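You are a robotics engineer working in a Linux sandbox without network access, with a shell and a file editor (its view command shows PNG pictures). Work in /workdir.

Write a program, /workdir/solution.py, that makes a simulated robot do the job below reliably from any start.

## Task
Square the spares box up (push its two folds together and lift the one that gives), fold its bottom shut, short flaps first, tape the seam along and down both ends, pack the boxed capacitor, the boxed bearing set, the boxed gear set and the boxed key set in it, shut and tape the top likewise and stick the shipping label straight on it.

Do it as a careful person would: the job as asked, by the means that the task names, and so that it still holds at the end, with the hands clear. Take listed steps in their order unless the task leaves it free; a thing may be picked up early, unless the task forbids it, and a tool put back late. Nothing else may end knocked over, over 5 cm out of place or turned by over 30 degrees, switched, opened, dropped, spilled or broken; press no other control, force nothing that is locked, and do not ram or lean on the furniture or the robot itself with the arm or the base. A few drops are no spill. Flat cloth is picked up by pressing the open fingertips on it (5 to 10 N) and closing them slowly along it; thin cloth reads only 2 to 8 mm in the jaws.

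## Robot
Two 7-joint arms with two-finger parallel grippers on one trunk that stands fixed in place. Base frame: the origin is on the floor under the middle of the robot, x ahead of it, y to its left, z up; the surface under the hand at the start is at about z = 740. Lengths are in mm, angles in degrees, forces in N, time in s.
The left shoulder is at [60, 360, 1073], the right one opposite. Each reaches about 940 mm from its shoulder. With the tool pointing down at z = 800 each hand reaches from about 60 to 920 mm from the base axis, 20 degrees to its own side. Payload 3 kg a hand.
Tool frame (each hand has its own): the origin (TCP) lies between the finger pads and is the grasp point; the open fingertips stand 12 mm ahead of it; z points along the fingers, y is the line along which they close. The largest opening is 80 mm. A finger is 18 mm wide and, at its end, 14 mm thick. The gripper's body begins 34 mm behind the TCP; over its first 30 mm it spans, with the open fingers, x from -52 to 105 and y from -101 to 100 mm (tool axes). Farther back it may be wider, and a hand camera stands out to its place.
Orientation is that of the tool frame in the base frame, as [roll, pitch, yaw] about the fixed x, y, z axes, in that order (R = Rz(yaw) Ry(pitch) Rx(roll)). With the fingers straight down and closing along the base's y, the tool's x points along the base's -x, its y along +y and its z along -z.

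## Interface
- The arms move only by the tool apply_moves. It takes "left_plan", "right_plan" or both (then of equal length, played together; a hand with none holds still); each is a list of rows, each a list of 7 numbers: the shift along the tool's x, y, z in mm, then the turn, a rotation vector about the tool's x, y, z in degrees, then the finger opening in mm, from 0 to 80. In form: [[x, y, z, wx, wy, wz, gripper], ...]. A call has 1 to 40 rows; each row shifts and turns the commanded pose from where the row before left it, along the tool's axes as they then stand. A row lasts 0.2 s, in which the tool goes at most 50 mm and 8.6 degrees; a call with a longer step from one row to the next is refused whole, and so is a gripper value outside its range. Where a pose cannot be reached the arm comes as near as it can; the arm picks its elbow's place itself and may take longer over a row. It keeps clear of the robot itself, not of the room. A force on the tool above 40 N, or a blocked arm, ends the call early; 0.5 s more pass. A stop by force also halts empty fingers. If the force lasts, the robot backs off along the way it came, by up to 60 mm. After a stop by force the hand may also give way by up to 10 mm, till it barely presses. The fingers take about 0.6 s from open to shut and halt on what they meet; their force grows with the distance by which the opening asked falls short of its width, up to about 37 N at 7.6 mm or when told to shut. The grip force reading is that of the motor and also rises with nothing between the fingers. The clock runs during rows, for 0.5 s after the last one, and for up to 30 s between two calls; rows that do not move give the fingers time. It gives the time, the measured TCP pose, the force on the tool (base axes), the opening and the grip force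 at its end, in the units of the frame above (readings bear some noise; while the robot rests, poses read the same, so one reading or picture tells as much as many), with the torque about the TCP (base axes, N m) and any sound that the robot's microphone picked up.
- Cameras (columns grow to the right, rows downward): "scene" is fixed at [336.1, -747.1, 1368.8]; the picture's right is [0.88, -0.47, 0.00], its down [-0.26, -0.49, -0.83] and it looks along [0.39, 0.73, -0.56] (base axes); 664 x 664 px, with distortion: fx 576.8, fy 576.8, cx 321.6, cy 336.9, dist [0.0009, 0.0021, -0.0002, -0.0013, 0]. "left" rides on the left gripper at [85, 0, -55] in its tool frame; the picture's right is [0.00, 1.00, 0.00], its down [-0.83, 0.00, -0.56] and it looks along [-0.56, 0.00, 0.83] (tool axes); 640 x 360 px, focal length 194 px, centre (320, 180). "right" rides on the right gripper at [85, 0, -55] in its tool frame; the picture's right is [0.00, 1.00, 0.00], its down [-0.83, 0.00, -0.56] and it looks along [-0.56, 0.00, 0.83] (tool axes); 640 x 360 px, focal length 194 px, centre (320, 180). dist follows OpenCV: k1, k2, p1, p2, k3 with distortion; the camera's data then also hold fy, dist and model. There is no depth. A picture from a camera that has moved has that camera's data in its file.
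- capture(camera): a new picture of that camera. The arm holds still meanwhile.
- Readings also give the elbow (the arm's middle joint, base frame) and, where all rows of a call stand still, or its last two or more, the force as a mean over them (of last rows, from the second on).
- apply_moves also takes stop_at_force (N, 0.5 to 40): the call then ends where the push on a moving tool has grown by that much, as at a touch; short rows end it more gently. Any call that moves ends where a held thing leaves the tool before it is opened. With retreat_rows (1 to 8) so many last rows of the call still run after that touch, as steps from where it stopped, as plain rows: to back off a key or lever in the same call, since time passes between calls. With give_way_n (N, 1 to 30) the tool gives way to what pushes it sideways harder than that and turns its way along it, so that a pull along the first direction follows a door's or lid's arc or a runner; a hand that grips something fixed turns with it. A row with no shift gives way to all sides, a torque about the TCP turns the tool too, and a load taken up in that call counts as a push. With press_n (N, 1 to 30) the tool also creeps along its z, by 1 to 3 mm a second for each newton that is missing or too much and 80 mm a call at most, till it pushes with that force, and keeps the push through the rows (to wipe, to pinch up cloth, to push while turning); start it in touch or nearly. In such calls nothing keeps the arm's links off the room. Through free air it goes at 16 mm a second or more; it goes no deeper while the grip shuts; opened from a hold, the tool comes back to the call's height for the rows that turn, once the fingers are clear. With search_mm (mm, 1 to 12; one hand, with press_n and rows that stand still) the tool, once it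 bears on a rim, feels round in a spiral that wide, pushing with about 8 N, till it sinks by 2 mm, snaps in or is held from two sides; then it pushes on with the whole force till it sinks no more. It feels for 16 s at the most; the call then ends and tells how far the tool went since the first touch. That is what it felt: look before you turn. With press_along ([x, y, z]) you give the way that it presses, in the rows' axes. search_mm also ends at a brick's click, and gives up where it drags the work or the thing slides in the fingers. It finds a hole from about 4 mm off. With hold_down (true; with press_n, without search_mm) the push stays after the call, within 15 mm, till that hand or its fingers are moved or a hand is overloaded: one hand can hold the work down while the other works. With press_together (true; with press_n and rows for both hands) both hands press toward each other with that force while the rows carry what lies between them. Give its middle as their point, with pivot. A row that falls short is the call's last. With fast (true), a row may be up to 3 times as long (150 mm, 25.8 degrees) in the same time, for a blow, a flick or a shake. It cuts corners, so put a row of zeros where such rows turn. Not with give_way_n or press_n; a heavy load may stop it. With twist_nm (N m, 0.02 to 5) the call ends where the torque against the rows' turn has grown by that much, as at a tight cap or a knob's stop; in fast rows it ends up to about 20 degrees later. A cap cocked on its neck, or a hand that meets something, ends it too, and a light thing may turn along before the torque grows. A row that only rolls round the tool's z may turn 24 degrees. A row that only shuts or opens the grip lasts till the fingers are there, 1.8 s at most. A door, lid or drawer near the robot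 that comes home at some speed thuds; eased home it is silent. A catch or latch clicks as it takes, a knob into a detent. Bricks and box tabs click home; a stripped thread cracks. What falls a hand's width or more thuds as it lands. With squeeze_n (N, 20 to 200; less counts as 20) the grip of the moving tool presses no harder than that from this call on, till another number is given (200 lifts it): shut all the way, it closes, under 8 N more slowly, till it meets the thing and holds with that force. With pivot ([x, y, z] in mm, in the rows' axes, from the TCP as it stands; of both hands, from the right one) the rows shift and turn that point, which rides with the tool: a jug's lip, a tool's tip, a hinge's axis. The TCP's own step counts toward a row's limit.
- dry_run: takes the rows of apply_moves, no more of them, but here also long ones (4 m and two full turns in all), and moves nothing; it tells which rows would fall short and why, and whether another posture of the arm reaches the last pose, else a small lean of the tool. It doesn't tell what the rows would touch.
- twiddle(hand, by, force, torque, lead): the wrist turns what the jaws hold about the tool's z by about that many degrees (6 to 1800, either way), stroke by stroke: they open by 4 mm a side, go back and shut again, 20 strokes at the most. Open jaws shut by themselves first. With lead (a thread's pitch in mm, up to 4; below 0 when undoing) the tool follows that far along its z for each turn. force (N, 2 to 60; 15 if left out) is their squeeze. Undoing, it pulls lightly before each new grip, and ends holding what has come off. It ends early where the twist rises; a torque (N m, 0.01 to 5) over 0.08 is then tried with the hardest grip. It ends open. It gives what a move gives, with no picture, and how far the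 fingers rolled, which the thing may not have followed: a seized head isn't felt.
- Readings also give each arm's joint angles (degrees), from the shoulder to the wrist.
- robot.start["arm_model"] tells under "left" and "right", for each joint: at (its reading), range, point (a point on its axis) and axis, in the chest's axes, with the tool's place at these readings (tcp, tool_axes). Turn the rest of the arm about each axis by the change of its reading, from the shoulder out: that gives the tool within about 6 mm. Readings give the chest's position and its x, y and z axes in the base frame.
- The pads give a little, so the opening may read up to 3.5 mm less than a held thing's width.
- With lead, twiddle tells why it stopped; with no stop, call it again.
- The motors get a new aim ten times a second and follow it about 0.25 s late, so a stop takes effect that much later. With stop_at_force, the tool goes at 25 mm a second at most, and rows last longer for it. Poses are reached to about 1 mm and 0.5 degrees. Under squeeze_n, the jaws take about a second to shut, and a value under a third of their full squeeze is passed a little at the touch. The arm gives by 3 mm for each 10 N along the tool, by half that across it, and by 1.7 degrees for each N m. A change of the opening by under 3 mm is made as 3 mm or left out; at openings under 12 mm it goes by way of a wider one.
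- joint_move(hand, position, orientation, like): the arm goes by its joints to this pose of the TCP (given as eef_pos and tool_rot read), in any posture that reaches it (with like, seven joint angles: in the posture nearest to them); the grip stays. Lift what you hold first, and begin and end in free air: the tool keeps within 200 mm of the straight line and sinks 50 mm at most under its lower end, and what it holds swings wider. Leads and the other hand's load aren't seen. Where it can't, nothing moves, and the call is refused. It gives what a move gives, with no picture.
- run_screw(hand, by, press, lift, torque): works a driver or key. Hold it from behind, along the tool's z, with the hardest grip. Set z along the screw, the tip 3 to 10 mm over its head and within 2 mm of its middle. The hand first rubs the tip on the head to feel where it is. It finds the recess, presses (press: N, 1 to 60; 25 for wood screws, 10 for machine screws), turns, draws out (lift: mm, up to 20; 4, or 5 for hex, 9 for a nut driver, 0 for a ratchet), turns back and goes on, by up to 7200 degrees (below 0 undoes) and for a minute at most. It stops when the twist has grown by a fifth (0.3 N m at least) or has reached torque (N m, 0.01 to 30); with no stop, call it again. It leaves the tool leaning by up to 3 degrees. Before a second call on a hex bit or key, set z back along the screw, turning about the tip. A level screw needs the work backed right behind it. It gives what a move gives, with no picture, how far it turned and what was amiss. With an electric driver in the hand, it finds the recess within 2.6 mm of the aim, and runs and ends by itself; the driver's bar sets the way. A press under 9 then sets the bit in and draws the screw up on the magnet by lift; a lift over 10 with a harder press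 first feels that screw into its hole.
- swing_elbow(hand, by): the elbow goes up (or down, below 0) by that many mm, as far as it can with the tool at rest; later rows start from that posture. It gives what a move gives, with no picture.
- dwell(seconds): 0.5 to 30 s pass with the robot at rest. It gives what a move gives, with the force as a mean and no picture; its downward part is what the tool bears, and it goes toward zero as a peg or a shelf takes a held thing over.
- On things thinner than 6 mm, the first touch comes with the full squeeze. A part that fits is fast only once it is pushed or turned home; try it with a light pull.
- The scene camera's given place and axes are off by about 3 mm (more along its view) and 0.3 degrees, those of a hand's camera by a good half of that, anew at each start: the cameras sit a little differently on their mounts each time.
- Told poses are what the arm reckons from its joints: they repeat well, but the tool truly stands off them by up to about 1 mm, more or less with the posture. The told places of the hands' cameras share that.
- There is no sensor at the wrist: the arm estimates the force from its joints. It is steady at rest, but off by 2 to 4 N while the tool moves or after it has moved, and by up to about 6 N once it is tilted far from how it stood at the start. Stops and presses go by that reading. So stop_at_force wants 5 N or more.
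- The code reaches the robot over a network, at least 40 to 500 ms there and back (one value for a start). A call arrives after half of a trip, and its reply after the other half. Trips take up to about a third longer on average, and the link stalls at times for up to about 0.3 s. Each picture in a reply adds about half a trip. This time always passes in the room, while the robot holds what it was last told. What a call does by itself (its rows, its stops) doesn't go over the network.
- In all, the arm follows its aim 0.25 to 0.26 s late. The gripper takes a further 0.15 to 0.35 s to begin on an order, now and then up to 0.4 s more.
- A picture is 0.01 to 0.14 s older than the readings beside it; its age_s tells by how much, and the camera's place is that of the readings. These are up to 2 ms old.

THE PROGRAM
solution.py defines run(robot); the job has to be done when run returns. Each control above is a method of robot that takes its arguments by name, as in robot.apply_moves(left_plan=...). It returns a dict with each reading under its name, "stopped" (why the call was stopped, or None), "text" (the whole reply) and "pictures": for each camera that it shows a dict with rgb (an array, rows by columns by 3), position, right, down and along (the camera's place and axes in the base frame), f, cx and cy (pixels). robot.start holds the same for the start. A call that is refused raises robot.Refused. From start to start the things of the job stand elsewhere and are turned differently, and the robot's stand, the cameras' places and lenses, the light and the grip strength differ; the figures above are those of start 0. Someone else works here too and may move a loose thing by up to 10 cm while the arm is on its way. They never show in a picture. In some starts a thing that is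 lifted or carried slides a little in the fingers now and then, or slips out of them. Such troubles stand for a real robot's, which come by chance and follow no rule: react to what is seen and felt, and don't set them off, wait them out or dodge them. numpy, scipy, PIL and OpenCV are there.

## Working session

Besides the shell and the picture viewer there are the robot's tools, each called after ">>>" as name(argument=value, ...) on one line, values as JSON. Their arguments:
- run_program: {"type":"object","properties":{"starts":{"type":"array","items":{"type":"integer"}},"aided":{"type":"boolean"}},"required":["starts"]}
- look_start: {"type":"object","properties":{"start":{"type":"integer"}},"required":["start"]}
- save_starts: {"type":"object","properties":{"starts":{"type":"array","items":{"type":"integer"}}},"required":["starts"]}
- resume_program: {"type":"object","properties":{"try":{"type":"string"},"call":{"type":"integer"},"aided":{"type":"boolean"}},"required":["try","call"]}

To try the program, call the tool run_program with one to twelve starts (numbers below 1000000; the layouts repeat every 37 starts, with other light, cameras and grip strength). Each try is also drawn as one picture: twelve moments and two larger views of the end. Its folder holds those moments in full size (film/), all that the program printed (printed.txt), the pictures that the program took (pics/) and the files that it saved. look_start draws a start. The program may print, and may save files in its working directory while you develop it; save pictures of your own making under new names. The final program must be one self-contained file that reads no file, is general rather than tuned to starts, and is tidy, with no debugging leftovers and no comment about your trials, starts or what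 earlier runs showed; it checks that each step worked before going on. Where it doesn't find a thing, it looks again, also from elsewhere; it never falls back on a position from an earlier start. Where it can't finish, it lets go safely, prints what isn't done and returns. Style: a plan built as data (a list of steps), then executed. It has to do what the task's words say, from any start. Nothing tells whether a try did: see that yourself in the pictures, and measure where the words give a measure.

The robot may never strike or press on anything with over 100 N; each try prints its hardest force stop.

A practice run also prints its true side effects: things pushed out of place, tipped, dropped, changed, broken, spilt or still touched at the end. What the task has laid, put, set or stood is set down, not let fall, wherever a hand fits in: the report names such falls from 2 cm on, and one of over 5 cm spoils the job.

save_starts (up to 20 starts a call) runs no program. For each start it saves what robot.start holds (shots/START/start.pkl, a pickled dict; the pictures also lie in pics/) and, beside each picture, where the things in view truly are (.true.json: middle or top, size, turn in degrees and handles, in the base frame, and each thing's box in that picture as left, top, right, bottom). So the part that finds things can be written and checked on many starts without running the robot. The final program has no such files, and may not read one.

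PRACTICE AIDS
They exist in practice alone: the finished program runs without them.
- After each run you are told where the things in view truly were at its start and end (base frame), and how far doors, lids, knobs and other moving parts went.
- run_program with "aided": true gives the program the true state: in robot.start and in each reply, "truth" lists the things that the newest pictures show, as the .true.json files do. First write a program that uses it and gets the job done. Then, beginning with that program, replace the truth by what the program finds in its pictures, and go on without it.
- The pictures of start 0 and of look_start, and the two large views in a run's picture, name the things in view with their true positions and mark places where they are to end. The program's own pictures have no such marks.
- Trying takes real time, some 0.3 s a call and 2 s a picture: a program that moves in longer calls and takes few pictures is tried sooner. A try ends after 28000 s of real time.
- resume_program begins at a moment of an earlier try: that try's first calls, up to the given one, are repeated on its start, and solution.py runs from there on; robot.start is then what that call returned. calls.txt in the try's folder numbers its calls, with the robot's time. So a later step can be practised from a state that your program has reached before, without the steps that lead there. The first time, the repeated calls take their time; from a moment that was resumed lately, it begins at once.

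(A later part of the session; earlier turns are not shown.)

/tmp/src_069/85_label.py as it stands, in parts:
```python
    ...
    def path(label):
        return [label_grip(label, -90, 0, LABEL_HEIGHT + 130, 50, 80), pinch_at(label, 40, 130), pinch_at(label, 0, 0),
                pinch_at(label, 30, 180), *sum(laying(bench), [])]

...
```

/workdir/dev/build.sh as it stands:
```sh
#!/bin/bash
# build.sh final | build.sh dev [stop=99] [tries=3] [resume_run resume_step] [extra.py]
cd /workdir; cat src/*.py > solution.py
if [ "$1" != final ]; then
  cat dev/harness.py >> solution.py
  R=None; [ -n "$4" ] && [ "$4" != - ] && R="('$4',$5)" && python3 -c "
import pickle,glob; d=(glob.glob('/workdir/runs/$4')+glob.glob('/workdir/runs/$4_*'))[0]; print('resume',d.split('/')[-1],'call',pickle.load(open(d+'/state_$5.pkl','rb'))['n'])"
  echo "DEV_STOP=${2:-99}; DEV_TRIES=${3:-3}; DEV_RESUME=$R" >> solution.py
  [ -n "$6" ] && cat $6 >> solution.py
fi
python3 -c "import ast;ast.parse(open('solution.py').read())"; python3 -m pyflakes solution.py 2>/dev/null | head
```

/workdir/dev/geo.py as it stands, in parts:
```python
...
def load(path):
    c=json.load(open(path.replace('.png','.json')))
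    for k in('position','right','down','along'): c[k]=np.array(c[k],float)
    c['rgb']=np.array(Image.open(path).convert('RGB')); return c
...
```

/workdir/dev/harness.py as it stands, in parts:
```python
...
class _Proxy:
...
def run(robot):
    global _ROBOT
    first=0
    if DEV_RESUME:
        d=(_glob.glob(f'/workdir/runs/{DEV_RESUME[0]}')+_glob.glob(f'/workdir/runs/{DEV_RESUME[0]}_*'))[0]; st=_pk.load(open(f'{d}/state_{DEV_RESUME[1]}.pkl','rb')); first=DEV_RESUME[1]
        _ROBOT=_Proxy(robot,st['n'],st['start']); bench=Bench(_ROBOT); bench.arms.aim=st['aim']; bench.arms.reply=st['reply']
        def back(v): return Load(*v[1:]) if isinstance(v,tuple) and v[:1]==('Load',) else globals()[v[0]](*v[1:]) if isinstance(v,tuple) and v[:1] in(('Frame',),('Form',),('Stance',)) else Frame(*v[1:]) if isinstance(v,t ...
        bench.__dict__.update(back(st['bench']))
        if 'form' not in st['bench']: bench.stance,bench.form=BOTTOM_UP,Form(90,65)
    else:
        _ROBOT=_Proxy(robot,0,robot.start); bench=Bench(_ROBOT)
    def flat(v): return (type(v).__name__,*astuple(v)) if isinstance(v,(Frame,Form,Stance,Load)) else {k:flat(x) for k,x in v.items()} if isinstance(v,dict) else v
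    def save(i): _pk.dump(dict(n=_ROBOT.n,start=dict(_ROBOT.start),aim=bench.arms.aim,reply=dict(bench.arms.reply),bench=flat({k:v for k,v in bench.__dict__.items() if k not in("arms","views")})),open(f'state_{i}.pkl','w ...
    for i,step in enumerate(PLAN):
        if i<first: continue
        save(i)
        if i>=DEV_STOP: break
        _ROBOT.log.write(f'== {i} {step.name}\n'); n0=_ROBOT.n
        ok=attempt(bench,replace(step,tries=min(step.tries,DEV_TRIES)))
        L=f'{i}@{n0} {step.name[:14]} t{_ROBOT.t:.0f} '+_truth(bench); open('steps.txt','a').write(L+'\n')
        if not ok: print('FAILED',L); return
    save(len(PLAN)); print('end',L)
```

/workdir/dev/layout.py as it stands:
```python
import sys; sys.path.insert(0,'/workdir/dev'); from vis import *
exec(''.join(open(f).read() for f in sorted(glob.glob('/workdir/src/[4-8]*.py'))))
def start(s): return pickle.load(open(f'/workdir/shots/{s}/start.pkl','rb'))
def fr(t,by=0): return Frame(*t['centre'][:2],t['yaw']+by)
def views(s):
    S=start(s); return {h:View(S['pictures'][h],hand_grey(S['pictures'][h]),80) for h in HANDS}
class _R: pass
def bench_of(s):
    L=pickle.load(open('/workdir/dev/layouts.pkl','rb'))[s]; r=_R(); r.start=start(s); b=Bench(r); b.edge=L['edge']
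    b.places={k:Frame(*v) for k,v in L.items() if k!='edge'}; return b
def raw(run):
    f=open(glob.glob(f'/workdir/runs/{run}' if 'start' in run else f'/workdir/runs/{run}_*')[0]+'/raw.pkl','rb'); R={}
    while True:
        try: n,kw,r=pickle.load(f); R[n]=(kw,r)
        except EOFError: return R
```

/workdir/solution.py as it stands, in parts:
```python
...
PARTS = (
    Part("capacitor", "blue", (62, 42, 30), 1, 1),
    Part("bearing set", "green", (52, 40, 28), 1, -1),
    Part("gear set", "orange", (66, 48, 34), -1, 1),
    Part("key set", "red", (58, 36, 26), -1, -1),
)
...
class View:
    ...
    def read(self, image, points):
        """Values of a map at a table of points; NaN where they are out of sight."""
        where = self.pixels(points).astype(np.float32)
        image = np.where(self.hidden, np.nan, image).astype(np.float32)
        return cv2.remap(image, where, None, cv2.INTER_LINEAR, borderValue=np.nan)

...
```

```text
truly, at the start (base frame, mm): spares box middle [585.0, -143.0, 742.0], turned -89.0 degrees; boxed capacitor middle [772.0, 316.0, 767.0], turned -174.0 degrees; spares box inside top [541.0, -144.0, 818.0], turned -89.0 degrees; boxed bearing set middle [671.0, 305.0, 766.0], turned -169.0 degrees; boxed gear set middle [786.0, 212.0, 769.0], turned -179.0 degrees; boxed key set middle [686.0, 191.0, 765.0], turned -162.0 degrees; shipping label middle [845.0, -283.0, 815.0], turned -107.0 degrees; spares box left bottom flap middle [500.0, -110.0, 748.0], turned to 0.0 degrees (shut 90.0, open 0.0); spares box front bottom flap middle [497.0, -145.0, 742.0], turned to 0.0 degrees (shut 90.0, open 0.0); spares box left wall middle [585.0, -108.0, 748.0], turned to 2.0 degrees (shut 90.0, open 0.0); spares box back bottom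 flap middle [500.0, -295.0, 751.0], turned to 0.0 degrees (shut 90.0, open 0.0); spares box back wall middle [589.0, -293.0, 751.0], turned to 178.0 degrees (shut 90.0, open 0.0); spares box right bottom flap middle [505.0, -330.0, 744.0], turned to -0.0 degrees (shut 90.0, open 0.0); spares box right wall middle [590.0, -328.0, 744.0], turned to 2.0 degrees (shut 90.0, open 0.0); spares box left top flap middle [670.0, -106.0, 748.0], turned to 0.0 degrees (shut 90.0, open 0.0); spares box front top flap middle [674.0, -141.0, 742.0], turned to 0.0 degrees (shut 90.0, open 0.0)
truly, at the end (base frame, mm): spares box middle [629.0, -168.0, 866.0], turned -1.0 degrees; boxed capacitor middle [772.0, 316.0, 767.0], turned -174.0 degrees; spares box inside top [631.0, -91.0, 911.0], turned -1.0 degrees; boxed bearing set middle [671.0, 305.0, 766.0], turned -169.0 degrees; boxed gear set middle [786.0, 212.0, 769.0], turned -179.0 degrees; boxed key set middle [686.0, 191.0, 765.0], turned -162.0 degrees; shipping label middle [846.0, -283.0, 815.0], turned -107.0 degrees; spares box left bottom flap middle [560.0, -91.0, 914.0], turned to 88.7 degrees (shut 90.0, open 0.0); spares box left wall middle [522.0, -88.0, 866.0], turned to 87.5 degrees (shut 90.0, open 0.0); spares box back bottom flap middle [638.0, -45.0, 940.0], turned to 52.6 degrees (shut 90.0, open 0.0); spares box front bottom flap middle [630.0, -138.0, 940.0], turned to 52.8 degrees (shut 90.0, open 0.0); spares box back wall middle [639.0, -15.0, 866.0], turned to 92.5 degrees (shut 90.0, open 0.0); spares box right bottom flap middle [708.0, -92.0, 914.0], turned to 88.7 degrees (shut 90.0, open 0.0); spares box left top flap middle [522.0, -88.0, 782.0], turned to -0.0 degrees (shut 90.0, open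 0.0); spares box front top flap middle [629.0, -167.0, 778.0], turned to 1.2 degrees (shut 90.0, open 0.0); spares box right wall middle [746.0, -94.0, 866.0], turned to 87.5 degrees (shut 90.0, open 0.0)
truly, parts that move: spares box left bottom flap turns from 90 (shut) to 0 (open) degrees: 0 at the start, -2.1 to 114.6 on the way, 88.7 at the end; spares box front bottom flap turns from 90 (shut) to 0 (open) degrees: 0 at the start, -0.4 to 90.3 on the way, 52.8 at the end; spares box left wall turns from 90 (shut) to 0 (open) degrees: 2 at the start, 2 to 134.1 on the way, 87.5 at the end; spares box back bottom flap turns from 90 (shut) to 0 (open) degrees: 0 at the start, -9.6 to 89.6 on the way, 52.6 at the end; spares box back wall turns from 90 (shut) to 0 (open) degrees: 178 at the start, 45.9 to 178 on the way, 92.5 at the end; spares box right bottom flap turns from 90 (shut) to 0 (open) degrees: -0 at the start, -1.8 to 114.4 on the way, 88.7 at the end; spares box right wall turns from 90 (shut) to 0 (open) degrees: 2 at the start, 2 to 134.1 on the way, 87.5 at the end; spares box left top flap turns from 90 (shut) to 0 (open) degrees: 0 at the start, 0 to 0 on the way, -0 at the end
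tape the bottom: the right hand stopped (stopped in row 14 (right hand): the held thing left the tool; the commanded pose is now the measured one)
tape the bottom: the tape gun is not to be seen
tape the bottom: the tape gun is not to be seen
FAILED 8@88 tape the botto t373 e[ 1.4 0.8 -0.4] [ 87 130 56 54]/87.5 [89 89 53 53]

start 33: the program crashed; ended at 465 s after 204 calls; force stops 0; side effects: none; picture: runs/069_start33/film.png
truly, at the start (base frame, mm): spares box middle [616.0, -190.0, 742.0], turned -68.0 degrees; boxed capacitor middle [635.0, 117.0, 767.0], turned -39.0 degrees; spares box inside top [574.0, -207.0, 818.0], turned -68.0 degrees; boxed bearing set middle [715.0, 53.0, 766.0], turned -33.0 degrees; boxed gear set middle [698.0, 201.0, 769.0], turned -44.0 degrees; boxed key set middle [784.0, 145.0, 765.0], turned -27.0 degrees; shipping label middle [913.0, -353.0, 815.0], turned -66.0 degrees; spares box left bottom flap middle [524.0, -189.0, 748.0], turned to 0.0 degrees (shut 90.0, open 0.0); spares box front bottom flap middle [533.0, -223.0, 742.0], turned to 0.0 degrees (shut 90.0, open 0.0); spares box back bottom flap middle [588.0, -362.0, 751.0], turned to 0.0 degrees (shut 90.0, open 0.0); spares box left wall middle [603.0, -157.0, 748.0], turned to 2.0 degrees (shut 90.0, open 0.0); spares box right bottom flap middle [605.0, -393.0, 744.0], turned to -0.0 degrees (shut 90.0, open 0.0); spares box back wall middle [671.0, -330.0, 751.0], turned to 178.0 degrees (shut 90.0, open 0.0); spares box right wall middle [684.0, -362.0, 744.0], turned to 2.0 degrees (shut 90.0, open 0.0); spares box left top flap middle [682.0, -126.0, 748.0], turned to 0.0 degrees (shut 90.0, open 0.0); picking board middle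 [708.0, 132.0, 746.0], turned -36.0 degrees
truly, at the end (base frame, mm): spares box middle [526.0, -203.0, 792.0], turned 149.0 degrees; boxed capacitor middle [604.0, -114.0, 761.0], turned 59.0 degrees; spares box inside top [565.0, -137.0, 748.0], turned 149.0 degrees; boxed bearing set middle [715.0, 53.0, 766.0], turned -33.0 degrees; boxed gear set middle [698.0, 201.0, 769.0], turned -44.0 degrees; boxed key set middle [784.0, 145.0, 765.0], turned -27.0 degrees; shipping label middle [913.0, -353.0, 815.0], turned -66.0 degrees; spares box front top flap middle [516.0, -220.0, 876.0], turned to -31.6 degrees (shut 90.0, open 0.0); spares box back top flap middle [614.0, -53.0, 876.0], turned to -31.7 degrees (shut 90.0, open 0.0); spares box right top flap middle [469.0, -80.0, 877.0], turned to 0.1 degrees (shut 90.0, open 0.0); spares box left top flap middle [661.0, -194.0, 877.0], turned to 0.0 degrees (shut 90.0, open 0.0); spares box back wall middle [604.0, -71.0, 792.0], turned to 90.1 degrees (shut 90.0, open 0.0); spares box right wall middle [469.0, -80.0, 792.0], turned to 89.9 degrees (shut 90.0, open 0.0); spares box left wall middle [661.0, -194.0, 792.0], turned to 89.9 degrees (shut 90.0, open 0.0); spares box right bottom flap middle [502.0, -99.0, 746.0], turned to 89.9 degrees (shut 90.0, open 0.0); spares box front bottom flap middle [546.0, -170.0, 742.0], turned to 90.0 degrees (shut 90.0, open 0.0)
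truly, parts that move: spares box left bottom flap turns from 90 (shut) to 0 (open) degrees: 0 at the start, -2.8 to 114.4 on the way, 89.9 at the end; spares box front bottom flap turns from 90 (shut) to 0 (open) degrees: 0 at the start, -0.1 to 90.3 on the way, 90 at the end; spares box back bottom flap turns from 90 (shut) to 0 (open) degrees: 0 at the start, -9.6 to 90.3 on the way, 90.2 at the end; spares box left wall turns from 90 (shut) to 0 (open) degrees: 2 at the start, 2 to 133.5 on the way, 89.9 at the end; spares box right bottom flap turns from 90 (shut) to 0 (open) degrees: -0 at the start, -0.7 to 115.4 on the way, 89.9 at the end; spares box back wall turns from 90 (shut) to 0 (open) degrees: 178 at the start, 46.5 to 178 on the way, 90.1 at the end; spares box right wall turns from 90 (shut) to 0 (open) degrees: 2 at the start, 2 to 133.5 on the way, 89.9 at the end; spares box left top flap turns from 90 (shut) to 0 (open) degrees: 0 at the start, 0 to 0 on the way, 0 at the end
Traceback (most recent call last):
  File "solution.py", line 2031, in run
    save(i)
    ~~~~^^^
  File "solution.py", line 2028, in save
    def save(i): _pk.dump(dict(n=_ROBOT.n,start=dict(_ROBOT.start),aim=bench.arms.aim,reply=dict(bench.arms.reply),bench=flat({k:v for k,v in bench.__dict__.items() if k not in("arms","views")})),open(f'state_{i}.pkl','wb'))
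                 ~~~~~~~~^^^^^^^^^^^^^^^^^^^^^^^^^^^^^^^^^^^^^^^^^^^^^^^^^^^^^^^^^^^^^^^^^^^^^^^^^^^^^^^^^^^^^^^^^^^^^^^^^^^^^^^^^^^^^^^^^^^^^^^^^^^^^^^^^^^^^^^^^^^^^^^^^^^^^^^^^^^^^^^^^^^^^^^^^^^^^^^^^^^^^^^^^^^^^^^^^^^^^^^
_pickle.PicklingError: Can't pickle <class '<run_path>.Carton'>: import of module '<run_path>' failed

start 34: the program crashed; ended at 527 s after 211 calls; force stops 0; side effects: none; picture: runs/069_start34/film.png
truly, at the start (base frame, mm): spares box middle [564.0, -92.0, 742.0], turned -104.0 degrees; boxed capacitor middle [684.0, 146.0, 767.0], turned 25.0 degrees; spares box inside top [520.0, -81.0, 818.0], turned -104.0 degrees; boxed bearing set middle [776.0, 189.0, 766.0], turned 30.0 degrees; boxed gear set middle [636.0, 240.0, 769.0], turned 20.0 degrees; boxed key set middle [724.0, 292.0, 765.0], turned 37.0 degrees; shipping label middle [819.0, -366.0, 815.0], turned -55.0 degrees; picking board middle [702.0, 218.0, 746.0], turned 28.0 degrees; spares box back wall middle [527.0, -237.0, 751.0], turned to 178.0 degrees (shut 90.0, open 0.0); spares box back top flap middle [613.0, -259.0, 751.0], turned to 0.0 degrees (shut 90.0, open 0.0); spares box right wall middle [518.0, -272.0, 744.0], turned to 2.0 degrees (shut 90.0, open 0.0); spares box right top flap middle [601.0, -292.0, 744.0], turned to -0.0 degrees (shut 90.0, open 0.0); spares box back bottom flap middle [441.0, -216.0, 751.0], turned to 0.0 degrees (shut 90.0, open 0.0); spares box right bottom flap middle [436.0, -251.0, 744.0], turned to -0.0 degrees (shut 90.0, open 0.0); red tape gun middle [573.0, -528.0, 769.0], turned -9.0 degrees; spares box front top flap middle [650.0, -114.0, 742.0], turned to 0.0 degrees (shut 90.0, open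 0.0)
truly, at the end (base frame, mm): spares box middle [522.0, -175.0, 792.0], turned 149.0 degrees; boxed capacitor middle [597.0, -87.0, 761.0], turned 58.0 degrees; spares box inside top [561.0, -109.0, 748.0], turned 149.0 degrees; boxed bearing set middle [776.0, 189.0, 766.0], turned 30.0 degrees; boxed gear set middle [636.0, 240.0, 769.0], turned 20.0 degrees; boxed key set middle [724.0, 292.0, 765.0], turned 37.0 degrees; shipping label middle [819.0, -366.0, 815.0], turned -55.0 degrees; spares box front top flap middle [511.0, -192.0, 875.0], turned to -32.0 degrees (shut 90.0, open 0.0); spares box back top flap middle [605.0, -22.0, 875.0], turned to -32.2 degrees (shut 90.0, open 0.0); spares box right top flap middle [462.0, -50.0, 877.0], turned to 0.0 degrees (shut 90.0, open 0.0); spares box left top flap middle [654.0, -164.0, 877.0], turned to -0.0 degrees (shut 90.0, open 0.0); spares box back wall middle [594.0, -39.0, 792.0], turned to 92.5 degrees (shut 90.0, open 0.0); spares box right wall middle [462.0, -50.0, 792.0], turned to 87.5 degrees (shut 90.0, open 0.0); spares box left wall middle [654.0, -164.0, 792.0], turned to 87.5 degrees (shut 90.0, open 0.0); spares box right bottom flap middle [495.0, -68.0, 745.0], turned to 89.7 degrees (shut 90.0, open 0.0); spares box front bottom flap middle [541.0, -142.0, 742.0], turned to 90.0 degrees (shut 90.0, open 0.0)
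truly, parts that move: spares box back wall turns from 90 (shut) to 0 (open) degrees: 178 at the start, 46.1 to 178 on the way, 92.5 at the end; spares box back top flap turns from 90 (shut) to 0 (open) degrees: 0 at the start, -61.3 to 3.6 on the way, -32.2 at the end; spares box right wall turns from 90 (shut) to 0 (open) degrees: 2 at the start, 2 to 133.9 on the way, 87.5 at the end; spares box right top flap turns from 90 (shut) to 0 (open) degrees: -0 at the start, -0 to -0 on the way, 0 at the end; spares box back bottom flap turns from 90 (shut) to 0 (open) degrees: 0 at the start, -9.3 to 90.1 on the way, 90 at the end; spares box right bottom flap turns from 90 (shut) to 0 (open) degrees: -0 at the start, -2.2 to 114.6 on the way, 89.7 at the end; spares box front top flap turns from 90 (shut) to 0 (open) degrees: 0 at the start, -60.8 to 6.7 on the way, -32 at the end; spares box left bottom flap turns from 90 (shut) to 0 (open) degrees: 0 at the start, -1.9 to 114.8 on the way, 89.7 at the end
Traceback (most recent call last):
  File "solution.py", line 2031, in run
    save(i)
    ~~~~^^^
  File "solution.py", line 2028, in save
    def save(i): _pk.dump(dict(n=_ROBOT.n,start=dict(_ROBOT.start),aim=bench.arms.aim,reply=dict(bench.arms.reply),bench=flat({k:v for k,v in bench.__dict__.items() if k not in("arms","views")})),open(f'state_{i}.pkl','wb'))
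                 ~~~~~~~~^^^^^^^^^^^^^^^^^^^^^^^^^^^^^^^^^^^^^^^^^^^^^^^^^^^^^^^^^^^^^^^^^^^^^^^^^^^^^^^^^^^^^^^^^^^^^^^^^^^^^^^^^^^^^^^^^^^^^^^^^^^^^^^^^^^^^^^^^^^^^^^^^^^^^^^^^^^^^^^^^^^^^^^^^^^^^^^^^^^^^^^^^^^^^^^^^^^^^^^
_pickle.PicklingError: Can't pickle <class '<run_path>.Carton'>: import of module '<run_path>' failed

start 36: the program crashed; ended at 467 s after 210 calls; force stops 0; side effects: none; picture: runs/069_start36/film.png
truly, at the start (base frame, mm): spares box middle [596.0, -120.0, 742.0], turned -100.0 degrees; boxed capacitor middle [811.0, 274.0, 767.0], turned 154.0 degrees; spares box inside top [552.0, -112.0, 818.0], turned -100.0 degrees; boxed bearing set middle [720.0, 318.0, 766.0], turned 160.0 degrees; boxed gear set middle [768.0, 178.0, 769.0], turned 149.0 degrees; boxed key set middle [673.0, 213.0, 765.0], turned 166.0 degrees; shipping label middle [869.0, -324.0, 815.0], turned -113.0 degrees; spares box back top flap middle [658.0, -283.0, 751.0], turned to 0.0 degrees (shut 90.0, open 0.0); spares box back wall middle [570.0, -268.0, 751.0], turned to 178.0 degrees (shut 90.0, open 0.0); spares box right top flap middle [648.0, -317.0, 744.0], turned to -0.0 degrees (shut 90.0, open 0.0); spares box right wall middle [564.0, -302.0, 744.0], turned to 2.0 degrees (shut 90.0, open 0.0); spares box back bottom flap middle [483.0, -253.0, 751.0], turned to 0.0 degrees (shut 90.0, open 0.0); spares box front top flap middle [683.0, -135.0, 742.0], turned to 0.0 degrees (shut 90.0, open 0.0); spares box right bottom flap middle [481.0, -288.0, 744.0], turned to -0.0 degrees (shut 90.0, open 0.0); spares box left top flap middle [685.0, -100.0, 748.0], turned to 0.0 degrees (shut 90.0, open 0.0); spares box left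 wall middle [602.0, -85.0, 748.0], turned to 2.0 degrees (shut 90.0, open 0.0)
truly, at the end (base frame, mm): spares box middle [555.0, -100.0, 792.0], turned 149.0 degrees; boxed capacitor middle [629.0, -12.0, 761.0], turned -123.0 degrees; spares box inside top [595.0, -34.0, 748.0], turned 149.0 degrees; boxed bearing set middle [720.0, 318.0, 766.0], turned 160.0 degrees; boxed gear set middle [768.0, 178.0, 769.0], turned 149.0 degrees; boxed key set middle [673.0, 213.0, 765.0], turned 166.0 degrees; shipping label middle [869.0, -324.0, 815.0], turned -113.0 degrees; spares box front top flap middle [545.0, -117.0, 876.0], turned to -31.6 degrees (shut 90.0, open 0.0); spares box back top flap middle [639.0, 53.0, 876.0], turned to -31.8 degrees (shut 90.0, open 0.0); spares box right top flap middle [496.0, 25.0, 877.0], turned to 0.0 degrees (shut 90.0, open 0.0); spares box left top flap middle [688.0, -89.0, 877.0], turned to 0.0 degrees (shut 90.0, open 0.0); spares box back wall middle [628.0, 35.0, 792.0], turned to 92.5 degrees (shut 90.0, open 0.0); spares box right wall middle [496.0, 25.0, 792.0], turned to 87.5 degrees (shut 90.0, open 0.0); spares box left wall middle [688.0, -89.0, 792.0], turned to 87.5 degrees (shut 90.0, open 0.0); spares box right bottom flap middle [529.0, 7.0, 745.0], turned to 89.7 degrees (shut 90.0, open 0.0); spares box front bottom flap middle [575.0, -67.0, 742.0], turned to 90.0 degrees (shut 90.0, open 0.0)
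truly, parts that move: spares box back top flap turns from 90 (shut) to 0 (open) degrees: 0 at the start, -60.8 to 3.5 on the way, -31.8 at the end; spares box back wall turns from 90 (shut) to 0 (open) degrees: 178 at the start, 45.4 to 178 on the way, 92.5 at the end; spares box right top flap turns from 90 (shut) to 0 (open) degrees: -0 at the start, -0 to -0 on the way, 0 at the end; spares box right wall turns from 90 (shut) to 0 (open) degrees: 2 at the start, 2 to 134.6 on the way, 87.5 at the end; spares box back bottom flap turns from 90 (shut) to 0 (open) degrees: 0 at the start, -9.3 to 90.1 on the way, 90 at the end; spares box front top flap turns from 90 (shut) to 0 (open) degrees: 0 at the start, -60.6 to 7.7 on the way, -31.6 at the end; spares box right bottom flap turns from 90 (shut) to 0 (open) degrees: -0 at the start, -1.5 to 114.5 on the way, 89.7 at the end; spares box left top flap turns from 90 (shut) to 0 (open) degrees: 0 at the start, 0 to 0 on the way, 0 at the end
Traceback (most recent call last):
  File "solution.py", line 2031, in run
    save(i)
    ~~~~^^^
  File "solution.py", line 2028, in save
    def save(i): _pk.dump(dict(n=_ROBOT.n,start=dict(_ROBOT.start),aim=bench.arms.aim,reply=dict(bench.arms.reply),bench=flat({k:v for k,v in bench.__dict__.items() if k not in("arms","views")})),open(f'state_{i}.pkl','wb'))
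                 ~~~~~~~~^^^^^^^^^^^^^^^^^^^^^^^^^^^^^^^^^^^^^^^^^^^^^^^^^^^^^^^^^^^^^^^^^^^^^^^^^^^^^^^^^^^^^^^^^^^^^^^^^^^^^^^^^^^^^^^^^^^^^^^^^^^^^^^^^^^^^^^^^^^^^^^^^^^^^^^^^^^^^^^^^^^^^^^^^^^^^^^^^^^^^^^^^^^^^^^^^^^^^^^
_pickle.PicklingError: Can't pickle <class '<run_path>.Carton'>: import of module '<run_path>' failed

start 6: the program crashed; ended at 515 s after 228 calls; force stops 0; side effects: none; picture: runs/069_start6/film.png
truly, at the start (base frame, mm): spares box middle [674.0, -85.0, 742.0], turned -104.0 degrees; boxed capacitor middle [772.0, 351.0, 767.0], turned 178.0 degrees; spares box inside top [631.0, -74.0, 818.0], turned -104.0 degrees; boxed bearing set middle [669.0, 354.0, 766.0], turned -176.0 degrees; boxed gear set middle [771.0, 246.0, 769.0], turned 173.0 degrees; boxed key set middle [670.0, 239.0, 765.0], turned -170.0 degrees; shipping label middle [903.0, -286.0, 815.0], turned -81.0 degrees; spares box back bottom flap middle [551.0, -208.0, 751.0], turned to 0.0 degrees (shut 90.0, open 0.0); spares box right bottom flap middle [546.0, -243.0, 744.0], turned to -0.0 degrees (shut 90.0, open 0.0); spares box back wall middle [637.0, -230.0, 751.0], turned to 178.0 degrees (shut 90.0, open 0.0); spares box right wall middle [628.0, -264.0, 744.0], turned to 2.0 degrees (shut 90.0, open 0.0); spares box front bottom flap middle [588.0, -63.0, 742.0], turned to 0.0 degrees (shut 90.0, open 0.0); spares box left bottom flap middle [601.0, -30.0, 748.0], turned to 0.0 degrees (shut 90.0, open 0.0); picking board middle [723.0, 295.0, 746.0], turned -179.0 degrees; spares box left wall middle [683.0, -51.0, 748.0], turned to 2.0 degrees (shut 90.0, open 0.0); spares box back top flap middle [723.0, -252.0, 751.0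], turned to 0.0 degrees (shut 90.0, open 0.0)
truly, at the end (base frame, mm): spares box middle [588.0, -127.0, 792.0], turned 149.0 degrees; boxed capacitor middle [665.0, -40.0, 761.0], turned -119.0 degrees; spares box inside top [627.0, -61.0, 748.0], turned 149.0 degrees; boxed bearing set middle [669.0, 354.0, 766.0], turned -176.0 degrees; boxed gear set middle [771.0, 246.0, 769.0], turned 173.0 degrees; boxed key set middle [670.0, 239.0, 765.0], turned -170.0 degrees; shipping label middle [903.0, -286.0, 815.0], turned -81.0 degrees; spares box front top flap middle [578.0, -144.0, 875.0], turned to -31.9 degrees (shut 90.0, open 0.0); spares box back top flap middle [677.0, 23.0, 876.0], turned to -31.6 degrees (shut 90.0, open 0.0); spares box right top flap middle [531.0, -4.0, 877.0], turned to -0.0 degrees (shut 90.0, open 0.0); spares box left top flap middle [724.0, -118.0, 877.0], turned to -0.0 degrees (shut 90.0, open 0.0); spares box back wall middle [666.0, 5.0, 792.0], turned to 90.2 degrees (shut 90.0, open 0.0); spares box right wall middle [531.0, -3.0, 792.0], turned to 89.8 degrees (shut 90.0, open 0.0); spares box left wall middle [724.0, -118.0, 792.0], turned to 89.8 degrees (shut 90.0, open 0.0); spares box right bottom flap middle [564.0, -23.0, 746.0], turned to 89.9 degrees (shut 90.0, open 0.0); spares box front bottom flap middle [608.0, -94.0, 742.0], turned to 90.2 degrees (shut 90.0, open 0.0)
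truly, parts that move: spares box back bottom flap turns from 90 (shut) to 0 (open) degrees: 0 at the start, -5.8 to 90.3 on the way, 90.2 at the end; spares box right bottom flap turns from 90 (shut) to 0 (open) degrees: -0 at the start, -1.3 to 114.6 on the way, 89.9 at the end; spares box back wall turns from 90 (shut) to 0 (open) degrees: 178 at the start, 45 to 178 on the way, 90.2 at the end; spares box right wall turns from 90 (shut) to 0 (open) degrees: 2 at the start, 2 to 135 on the way, 89.8 at the end; spares box front bottom flap turns from 90 (shut) to 0 (open) degrees: 0 at the start, -0.7 to 90.3 on the way, 90.2 at the end; spares box left bottom flap turns from 90 (shut) to 0 (open) degrees: 0 at the start, -1.1 to 114.7 on the way, 89.9 at the end; spares box left wall turns from 90 (shut) to 0 (open) degrees: 2 at the start, 2 to 135 on the way, 89.8 at the end; spares box back top flap turns from 90 (shut) to 0 (open) degrees: 0 at the start, -60.5 to 3.5 on the way, -31.6 at the end
Traceback (most recent call last):
  File "solution.py", line 2031, in run
    save(i)
    ~~~~^^^
  File "solution.py", line 2028, in save
    def save(i): _pk.dump(dict(n=_ROBOT.n,start=dict(_ROBOT.start),aim=bench.arms.aim,reply=dict(bench.arms.reply),bench=flat({k:v for k,v in bench.__dict__.items() if k not in("arms","views")})),open(f'state_{i}.pkl','wb'))
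                 ~~~~~~~~^^^^^^^^^^^^^^^^^^^^^^^^^^^^^^^^^^^^^^^^^^^^^^^^^^^^^^^^^^^^^^^^^^^^^^^^^^^^^^^^^^^^^^^^^^^^^^^^^^^^^^^^^^^^^^^^^^^^^^^^^^^^^^^^^^^^^^^^^^^^^^^^^^^^^^^^^^^^^^^^^^^^^^^^^^^^^^^^^^^^^^^^^^^^^^^^^^^^^^^
_pickle.PicklingError: Can't pickle <class '<run_path>.Carton'>: import of module '<run_path>' failed
```

```bash
cd /workdir && python3 - <<'E'
p='dev/harness.py'; s=open(p).read()
s=s.replace('''if k not in("arms","views")})),open(f'state_{i}.pkl','wb'))''','''if k not in("arms","views","neighbours","handled","stowed")}),sets={k:[p.name for p in getattr(bench,k)] for k in("handled","stowed")}),open(f'state_{i}.pkl','wb'))''')
s=s.replace('''        if 'form' not in st['bench']''','''        for k,v in st.get('sets',{}).items(): setattr(bench,k,{p for p in PARTS if p.name in v})
        if 'form' not in st['bench']''')
s=s.replace("    def save(i): _pk.dump(","    def save(i):\n      with suppress(Exception): _pk.dump(")
open(p,'w').write(s)
E
dev/build.sh dev 99 5; grep -n -A1 "def save" solution.py | cut -c1-200; echo; sed -n '/^== 1/,/^== 2/p' runs/069_start26/log.txt | grep -v "fit" | cut -c1-230 | tail -32
```

```text
2029:    def save(i):
2030-      with suppress(Exception): _pk.dump(dict(n=_ROBOT.n,start=dict(_ROBOT.start),aim=bench.arms.aim,reply=dict(bench.arms.reply),bench=flat({k:v for k,v in bench.__dict__.items() if k not in("ar

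6 t8.4 capture look:671<peer:792<views_of:905 right
7 t11.7 apply_moves cross:750<travel:772<travel_both:783 | l [587.4  84.1 844.6] F[-0.3  1.8  1.1] w0.0 | r [ 555.8 -324.6  844.6] F[ 2.2 -0.2  2.4] w0.0
8 t12.9 apply_moves open_box:1150<outcome:1945<attempt:1956 | l [586.9  84.9 770.4] F[-0.3 -0.1  1. ] w0.0 | r [ 556.6 -323.3  771.2] F[1.2 0.1 0.2] w0.0
9 t14.5 apply_moves open_box:1151<outcome:1945<attempt:1956 | l [586.4  85.2 752.5] F[ 1.  -0.5  1.6] w0.0 | r [ 556.1 -323.6  753.3] F[ 1.5 -2.2  1.2] w0.0
10 t16.6 apply_moves follow:1146<open_box:1153<outcome:1945 | l [586.6  74.3 752.5] F[ 1.4 15.8  4.1] w0.0 | r [ 556.8 -311.6  752.7] F[ -0.4 -16.1   1.6] w0.0
11 t20.9 apply_moves follow:1146<open_box:1154<outcome:1945 | l [586.1  66.4 811.6] F[ 1.1  0.8 -0.9] w0.0 | r [ 556.2 -311.9  752.5] F[ 1.2 -2.1 -1.3] w0.0 STOP stopped in row 18 (right hand): the force on the tool passed its lim
      >> stopped in row 18 (right hand): the force on the tool passed its limit at 40 N (the readings are from after the stop); the commanded pose is now the measured one
12 t22.5 apply_moves grip:723<get_clear:1931<outcome:1950 | l [586.3  66.9 811.4] F[ 0.4  0.8 -0.5] w43.8 | r [ 556.2 -312.4  752.2] F[ 1.1 -2.3 -1.3] w0.0
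13 t24.2 apply_moves grip:723<get_clear:1931<outcome:1950 | l [586.3  66.9 811.4] F[ 0.3  0.9 -0.5] w43.8 | r [ 556.2 -312.4  752.2] F[ 1.1 -2.3 -1.3] w44.2
14 t25.2 apply_moves get_clear:1935<outcome:1950<attempt:1956 | l [586.3  66.7 841. ] F[ 1.1  0.1 -0.9] w43.8 | r [ 556.2 -312.4  752.2] F[ 1.5 -1.9 -0.5] w44.2
15 t26.8 apply_moves rise:734<get_clear:1936<outcome:1950 | l [ 585.6   67.8 1060.1] F[0.7 1.5 0.4] w43.8 | r [ 556.3 -312.4  752.1] F[ 1.1 -0.6  1.7] w44.2
16 t27.8 apply_moves get_clear:1935<outcome:1950<attempt:1956 | l [ 586.    67.8 1059.2] F[-0.1  1.2  0.4] w43.8 | r [ 555.9 -312.5  782. ] F[1.5 0.3 1. ] w44.2
17 t29.7 apply_moves rise:734<get_clear:1936<outcome:1950 | l [ 586.5   67.2 1060.2] F[ 0.2  1.  -0.1] w43.8 | r [ 556.6 -313.3 1060.1] F[ 1.8 -1.4 -1.3] w44.2
18 t31.1 apply_moves cross:750<travel:772<peer:791 | l [ 546.3    6.9 1110.4] F[-0.2  0.6  0.9] w80.0 | r [ 546.6 -245.7 1110. ] F[0.3 0.  0.3] w80.0
19 t31.1 capture look:671<peer:792<views_of:905 left
20 t31.1 capture look:671<peer:792<views_of:905 right
21 t33.0 apply_moves cross:750<travel:772<peer:791 | l [ 547.1    4.8 1059.8] F[1.4 1.5 1.8] w80.0 | r [ 547.3 -245.  1059.3] F[ 0.8 -0.2 -0.1] w80.0
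22 t33.0 capture look:671<peer:792<views_of:905 left
23 t33.0 capture look:671<peer:792<views_of:905 right
24 t36.3 apply_moves cross:750<travel:772<travel_both:783 | l [587.1  85.3 843.9] F[-0.4  1.3  0.9] w0.0 | r [ 551.2 -322.4  844. ] F[ 1.1 -0.9  0.5] w0.0
25 t37.5 apply_moves open_box:1150<outcome:1945<attempt:1956 | l [588.   85.4 771.4] F[0.6 0.7 1.5] w0.0 | r [ 551.9 -322.9  771.8] F[0.7 0.2 1.7] w0.0
26 t39.1 apply_moves open_box:1151<outcome:1945<attempt:1956 | l [587.4  85.7 752.7] F[0.7 2.8 1.7] w0.0 | r [ 552.  -322.8  753.5] F[ 0.8 -1.   0.3] w0.0
27 t41.2 apply_moves follow:1146<open_box:1153<outcome:1945 | l [587.1  74.3 752.2] F[ 1.4 16.   3.4] w0.0 | r [ 552.4 -311.4  753.5] F[  0.7 -16.1   1.6] w0.0
28 t45.4 apply_moves follow:1146<open_box:1154<outcome:1945 | l [586.9  67.2 812. ] F[ 2.  15.9  2. ] w0.0 | r [ 552.3 -311.7  753.7] F[ -0.6 -17.4  -1.2] w0.0
29 t52.2 apply_moves follow:1146<open_box:1155<outcome:1945 | l [581.7  22.9 898.6] F[-0.1  1.6 -0.1] w0.0 | r [ 564.9 -175.4  904.4] F[ 1.1 -1.2 -0.9] w0.0
30 t58.8 dwell wait:674<open_box:1156<outcome:1945 | l [581.9  23.  898.5] F[ 0.   1.7 -0.1] w0.0 | r [ 564.9 -175.6  904.3] F[ 1.1 -1.3 -0.9] w0.0
31 t63.8 apply_moves follow:1146<open_box:1157<outcome:1945 | l [586.6  73.7 756. ] F[-0.9  1.5  0.5] w0.0 | r [ 556.3 -274.1  853.1] F[ 2.4 -0.8  0.6] w0.0
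32 t65.2 apply_moves open_box:1158<outcome:1945<attempt:1956 | l [589.6 113.4 755.8] F[1.1 0.4 1.3] w0.0 | r [ 553.  -314.3  852.7] F[1.4 0.2 0. ] w0.0
33 t68.0 apply_moves cross:750<travel:772<peer:791 | l [ 546.2   32.6 1110.2] F[0.8 1.2 1.3] w80.0 | r [ 546.8 -219.1 1110.9] F[-0.6 -1.   1.3] w80.0
34 t68.0 capture look:671<peer:792<views_of:905 left
35 t68.0 capture look:671<peer:792<views_of:905 right
== 2 stand it bottom up
```

View /workdir/runs/069_start26/film.png

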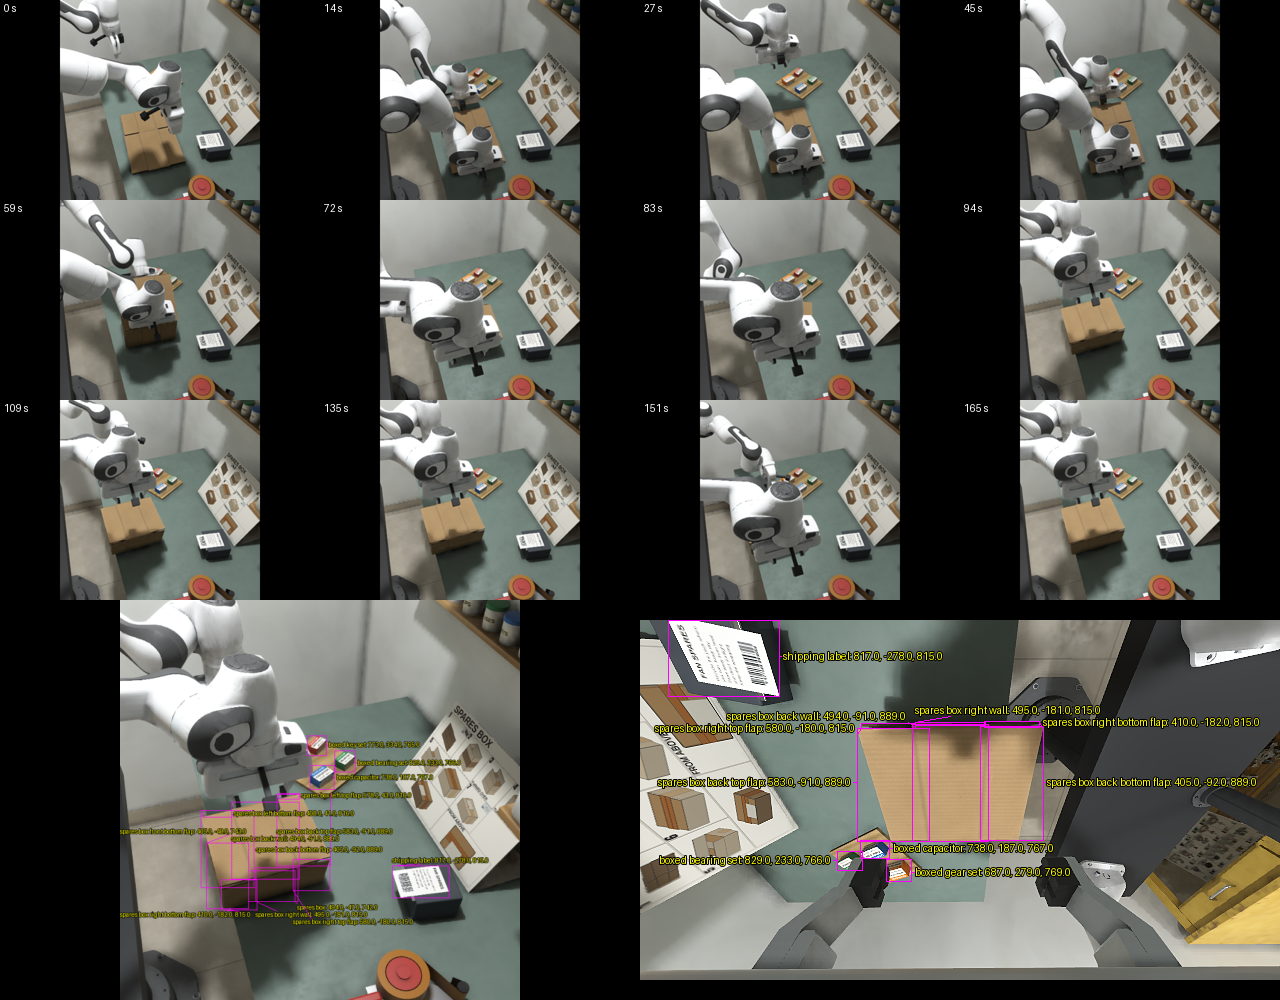

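```bash
cd /workdir && sed -n '/^33 /,/^52 /p' runs/069_start26/log.txt | cut -c1-250 | head -70; python3 - <<'E'
import sys; sys.path.insert(0,'dev')
from layout import *
R=raw('069_start26')
for n in (9,10,11,27,28): print(n,R[n][1]['left_joint angles'],R[n][1]['right_joint angles'])
import pickle,glob
for n in (5,19,22,34):
    T=pickle.load(open(f'/workdir/runs/069_start26/truth_{n}.pkl','rb')); print(n,T['spares box']['centre'],T['spares box']['yaw'],T.get('left wall',{}).get('now'))
E
```

```text
33 t68.0 apply_moves cross:750<travel:772<peer:791 | l [ 546.2   32.6 1110.2] F[0.8 1.2 1.3] w80.0 | r [ 546.8 -219.1 1110.9] F[-0.6 -1.   1.3] w80.0
34 t68.0 capture look:671<peer:792<views_of:905 left
35 t68.0 capture look:671<peer:792<views_of:905 right
      fit [ 556.7 -114.9  262.2] q0.28
      fit refined [570.8 -91.7 265.2] [52.9  0.8 23.   0.8] q0.91
      fit [570.2 -92.4 265. ] q0.85
      fit refined [570.9 -91.7 265.2] [52.9  1.  -0.6  0.7] q0.91
== 2 stand it bottom up
36 t72.3 apply_moves cross:750<travel:772<stand_box:1193 | l [409.3 -33.7 934.2] F[1.4 0.7 2.3] w45.0 | r [ 469.7 -440.6 1099.2] F[ 2.7 -1.4  0.3] w80.0
37 t73.5 apply_moves stand_box:1194<outcome:1945<attempt:1956 | l [408.9 -32.2 864.2] F[-0.1  3.2  3.9] w45.0 | r [ 469.3 -440.2 1099.5] F[ 1.2  0.2 -0.2] w80.0
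38 t75.8 apply_moves stand_box:1195<outcome:1945<attempt:1956 | l [454.8 -36.5 864.3] F[-0.6  1.5  1.9] w45.0 | r [ 469.5 -440.3 1099.4] F[ 1.5 -0.6  0.5] w80.0
39 t77.6 apply_moves grip:723<stand_box:1197<outcome:1945 | l [454.7 -36.5 864.5] F[-0.4  0.3  1.8] w2.8 | r [ 469.5 -440.3 1099.4] F[ 1.4 -0.6  0.4] w80.0
40 t79.7 apply_moves stand_box:1199<outcome:1945<attempt:1956 | l [498.4   2.2 914.9] F[0.8 1.8 0.5] w2.8 | r [ 469.6 -440.  1099.5] F[ 0.9 -1.4  0.7] w80.0
      >> left hand out of reach, approached as far as the arm can: row 6 (row 6: joint 5 at its end (1 is at the shoulder); short by 3.0 mm and 1.0 degrees)
41 t81.5 apply_moves grip:723<get_clear:1931<outcome:1950 | l [498.1   2.  914.7] F[0.4 1.9 0.4] w44.2 | r [ 469.6 -440.1 1099.5] F[ 0.7 -1.6  0. ] w80.0
42 t82.6 apply_moves get_clear:1935<outcome:1950<attempt:1956 | l [474.   17.  924.3] F[1.6 1.7 1.3] w44.2 | r [ 469.5 -440.1 1099.5] F[ 0.9 -1.9  0. ] w80.0
43 t84.0 apply_moves rise:734<get_clear:1936<outcome:1950 | l [ 474.   16. 1060.] F[1.  3.6 1.1] w44.2 | r [ 469.8 -440.  1099.4] F[ 1.5 -2.4  0.7] w80.0
44 t88.6 joint_move swing:739<travel:771<peer:791 | l [ 546.   103.2 1110.3] F[-1.9  1.3  1.1] w44.2 | r [ 469.5 -440.1 1099.5] F[0.5 0.7 1.1] w80.0
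45 t91.0 apply_moves cross:750<travel:772<peer:791 | l [ 546.1   33.  1110.2] F[1.1 0.2 0.4] w80.0 | r [ 546.3 -216.8 1110.3] F[1.9 0.3 1.4] w80.0
46 t91.0 capture look:671<peer:792<views_of:905 left
47 t91.0 capture look:671<peer:792<views_of:905 right
      fit [539.4 -82.7 263.7] q0.09
      fit refined [534.6 -51.5 270.6] [ 79.1   4.8 -22.5  14.7] q0.38
      fit [539.4 -64.7 260.2] q0.11
      fit refined [534.  -49.3 270.7] [ 81.1   2.8 -21.4  14.6] q0.35
      fit [576.9 -96.2 258.8] q0.11
      fit refined [531.9 -71.6 270.8] [ 71.2  -2.7 -23.2  -3.7] q0.52
      fit [462.4 -21.7 319. ] q0.13
      fit refined [491.3 -52.1 321.4] [87.2 -0.5 31.5 45. ] q0.21
      fit [541.1 -30.4 285.5] q0.16
      fit refined [533.9 -49.  270.8] [ 81.3   9.  -21.2  14.5] q0.36
      fit [502.6 -58.4 178.2] q0.40
      fit refined [505.  -55.3 179.4] [58.3 -5.2 12.3 20.9] q0.56
48 t94.4 apply_moves cross:750<travel:772<peer:791 | l [ 479.5   69.9 1109.4] F[-0.7  0.4 -0.4] w80.0 | r [ 480.1 -180.  1110.7] F[ 2.2 -0.4 -0.4] w80.0
49 t94.4 capture look:671<peer:792<views_of:905 left
50 t94.4 capture look:671<peer:792<views_of:905 right
      fit [503.5 -80.8 185.9] q0.09
      fit refined [488.5 -97.5 180.4] [89.2 22.3 40.2 38.9] q0.39
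      fit [521.5 -86.8 188.3] q0.11
      fit refined [487.1 -62.3 200.3] [70.9 18.1 44.8  2.8] q0.28
      fit [511.  -61.3 180.6] q0.29
      fit refined [514.1 -50.4 181.5] [ 33.5 -14.2 -44.1  -7.2] q0.49
      fit [499.7 -88.5 193.5] q0.11
      fit refined [488.3 -97.7 180.4] [89.  22.3 40.1 21.5] q0.38
      fit [508.5 -57.  213.4] q0.13
      fit refined [487.3 -54.4 206.9] [69.7 15.  41.7  7.8] q0.28
      fit [536.5 -58.8 178.4] q0.28
      fit refined [514.1 -53.  181. ] [ 33.6 -13.9  15.7  -8.6] q0.49
51 t97.5 apply_moves cross:750<travel:772<peer:791 | l [ 479.7   69.9 1110.6] F[-0.6  0.2 -0.5] w80.0 | r [ 480.  -180.2 1109.7] F[2.  0.2 0.3] w80.0
52 t97.5 capture look:671<peer:792<views_of:905 left
9 [17.9, 39.3, 8.9, 114.7, -12.8, 26.9, -58.2] [10.8, 29.6, -5.2, 134.9, 8.9, 15.9, -87.9]
10 [19.2, 40.0, 8.7, 113.3, -13.0, 27.9, -56.7] [12.5, 29.8, -5.5, 134.4, 8.6, 16.2, -85.8]
11 [18.5, 32.8, 10.6, 114.6, -11.7, 34.2, -56.8] [12.5, 29.8, -5.5, 134.5, 8.5, 16.3, -85.6]
27 [18.4, 40.0, 9.4, 113.4, -13.1, 27.7, -57.2] [13.1, 29.3, -5.8, 135.4, 10.1, 15.7, -86.3]
28 [17.4, 32.8, 11.5, 114.8, -11.5, 33.6, -57.6] [12.9, 29.3, -5.6, 135.4, 10.1, 15.7, -86.4]Traceback (most recent call last):
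  File "<stdin>", line 7, in <module>
KeyError: 'spares box'
```

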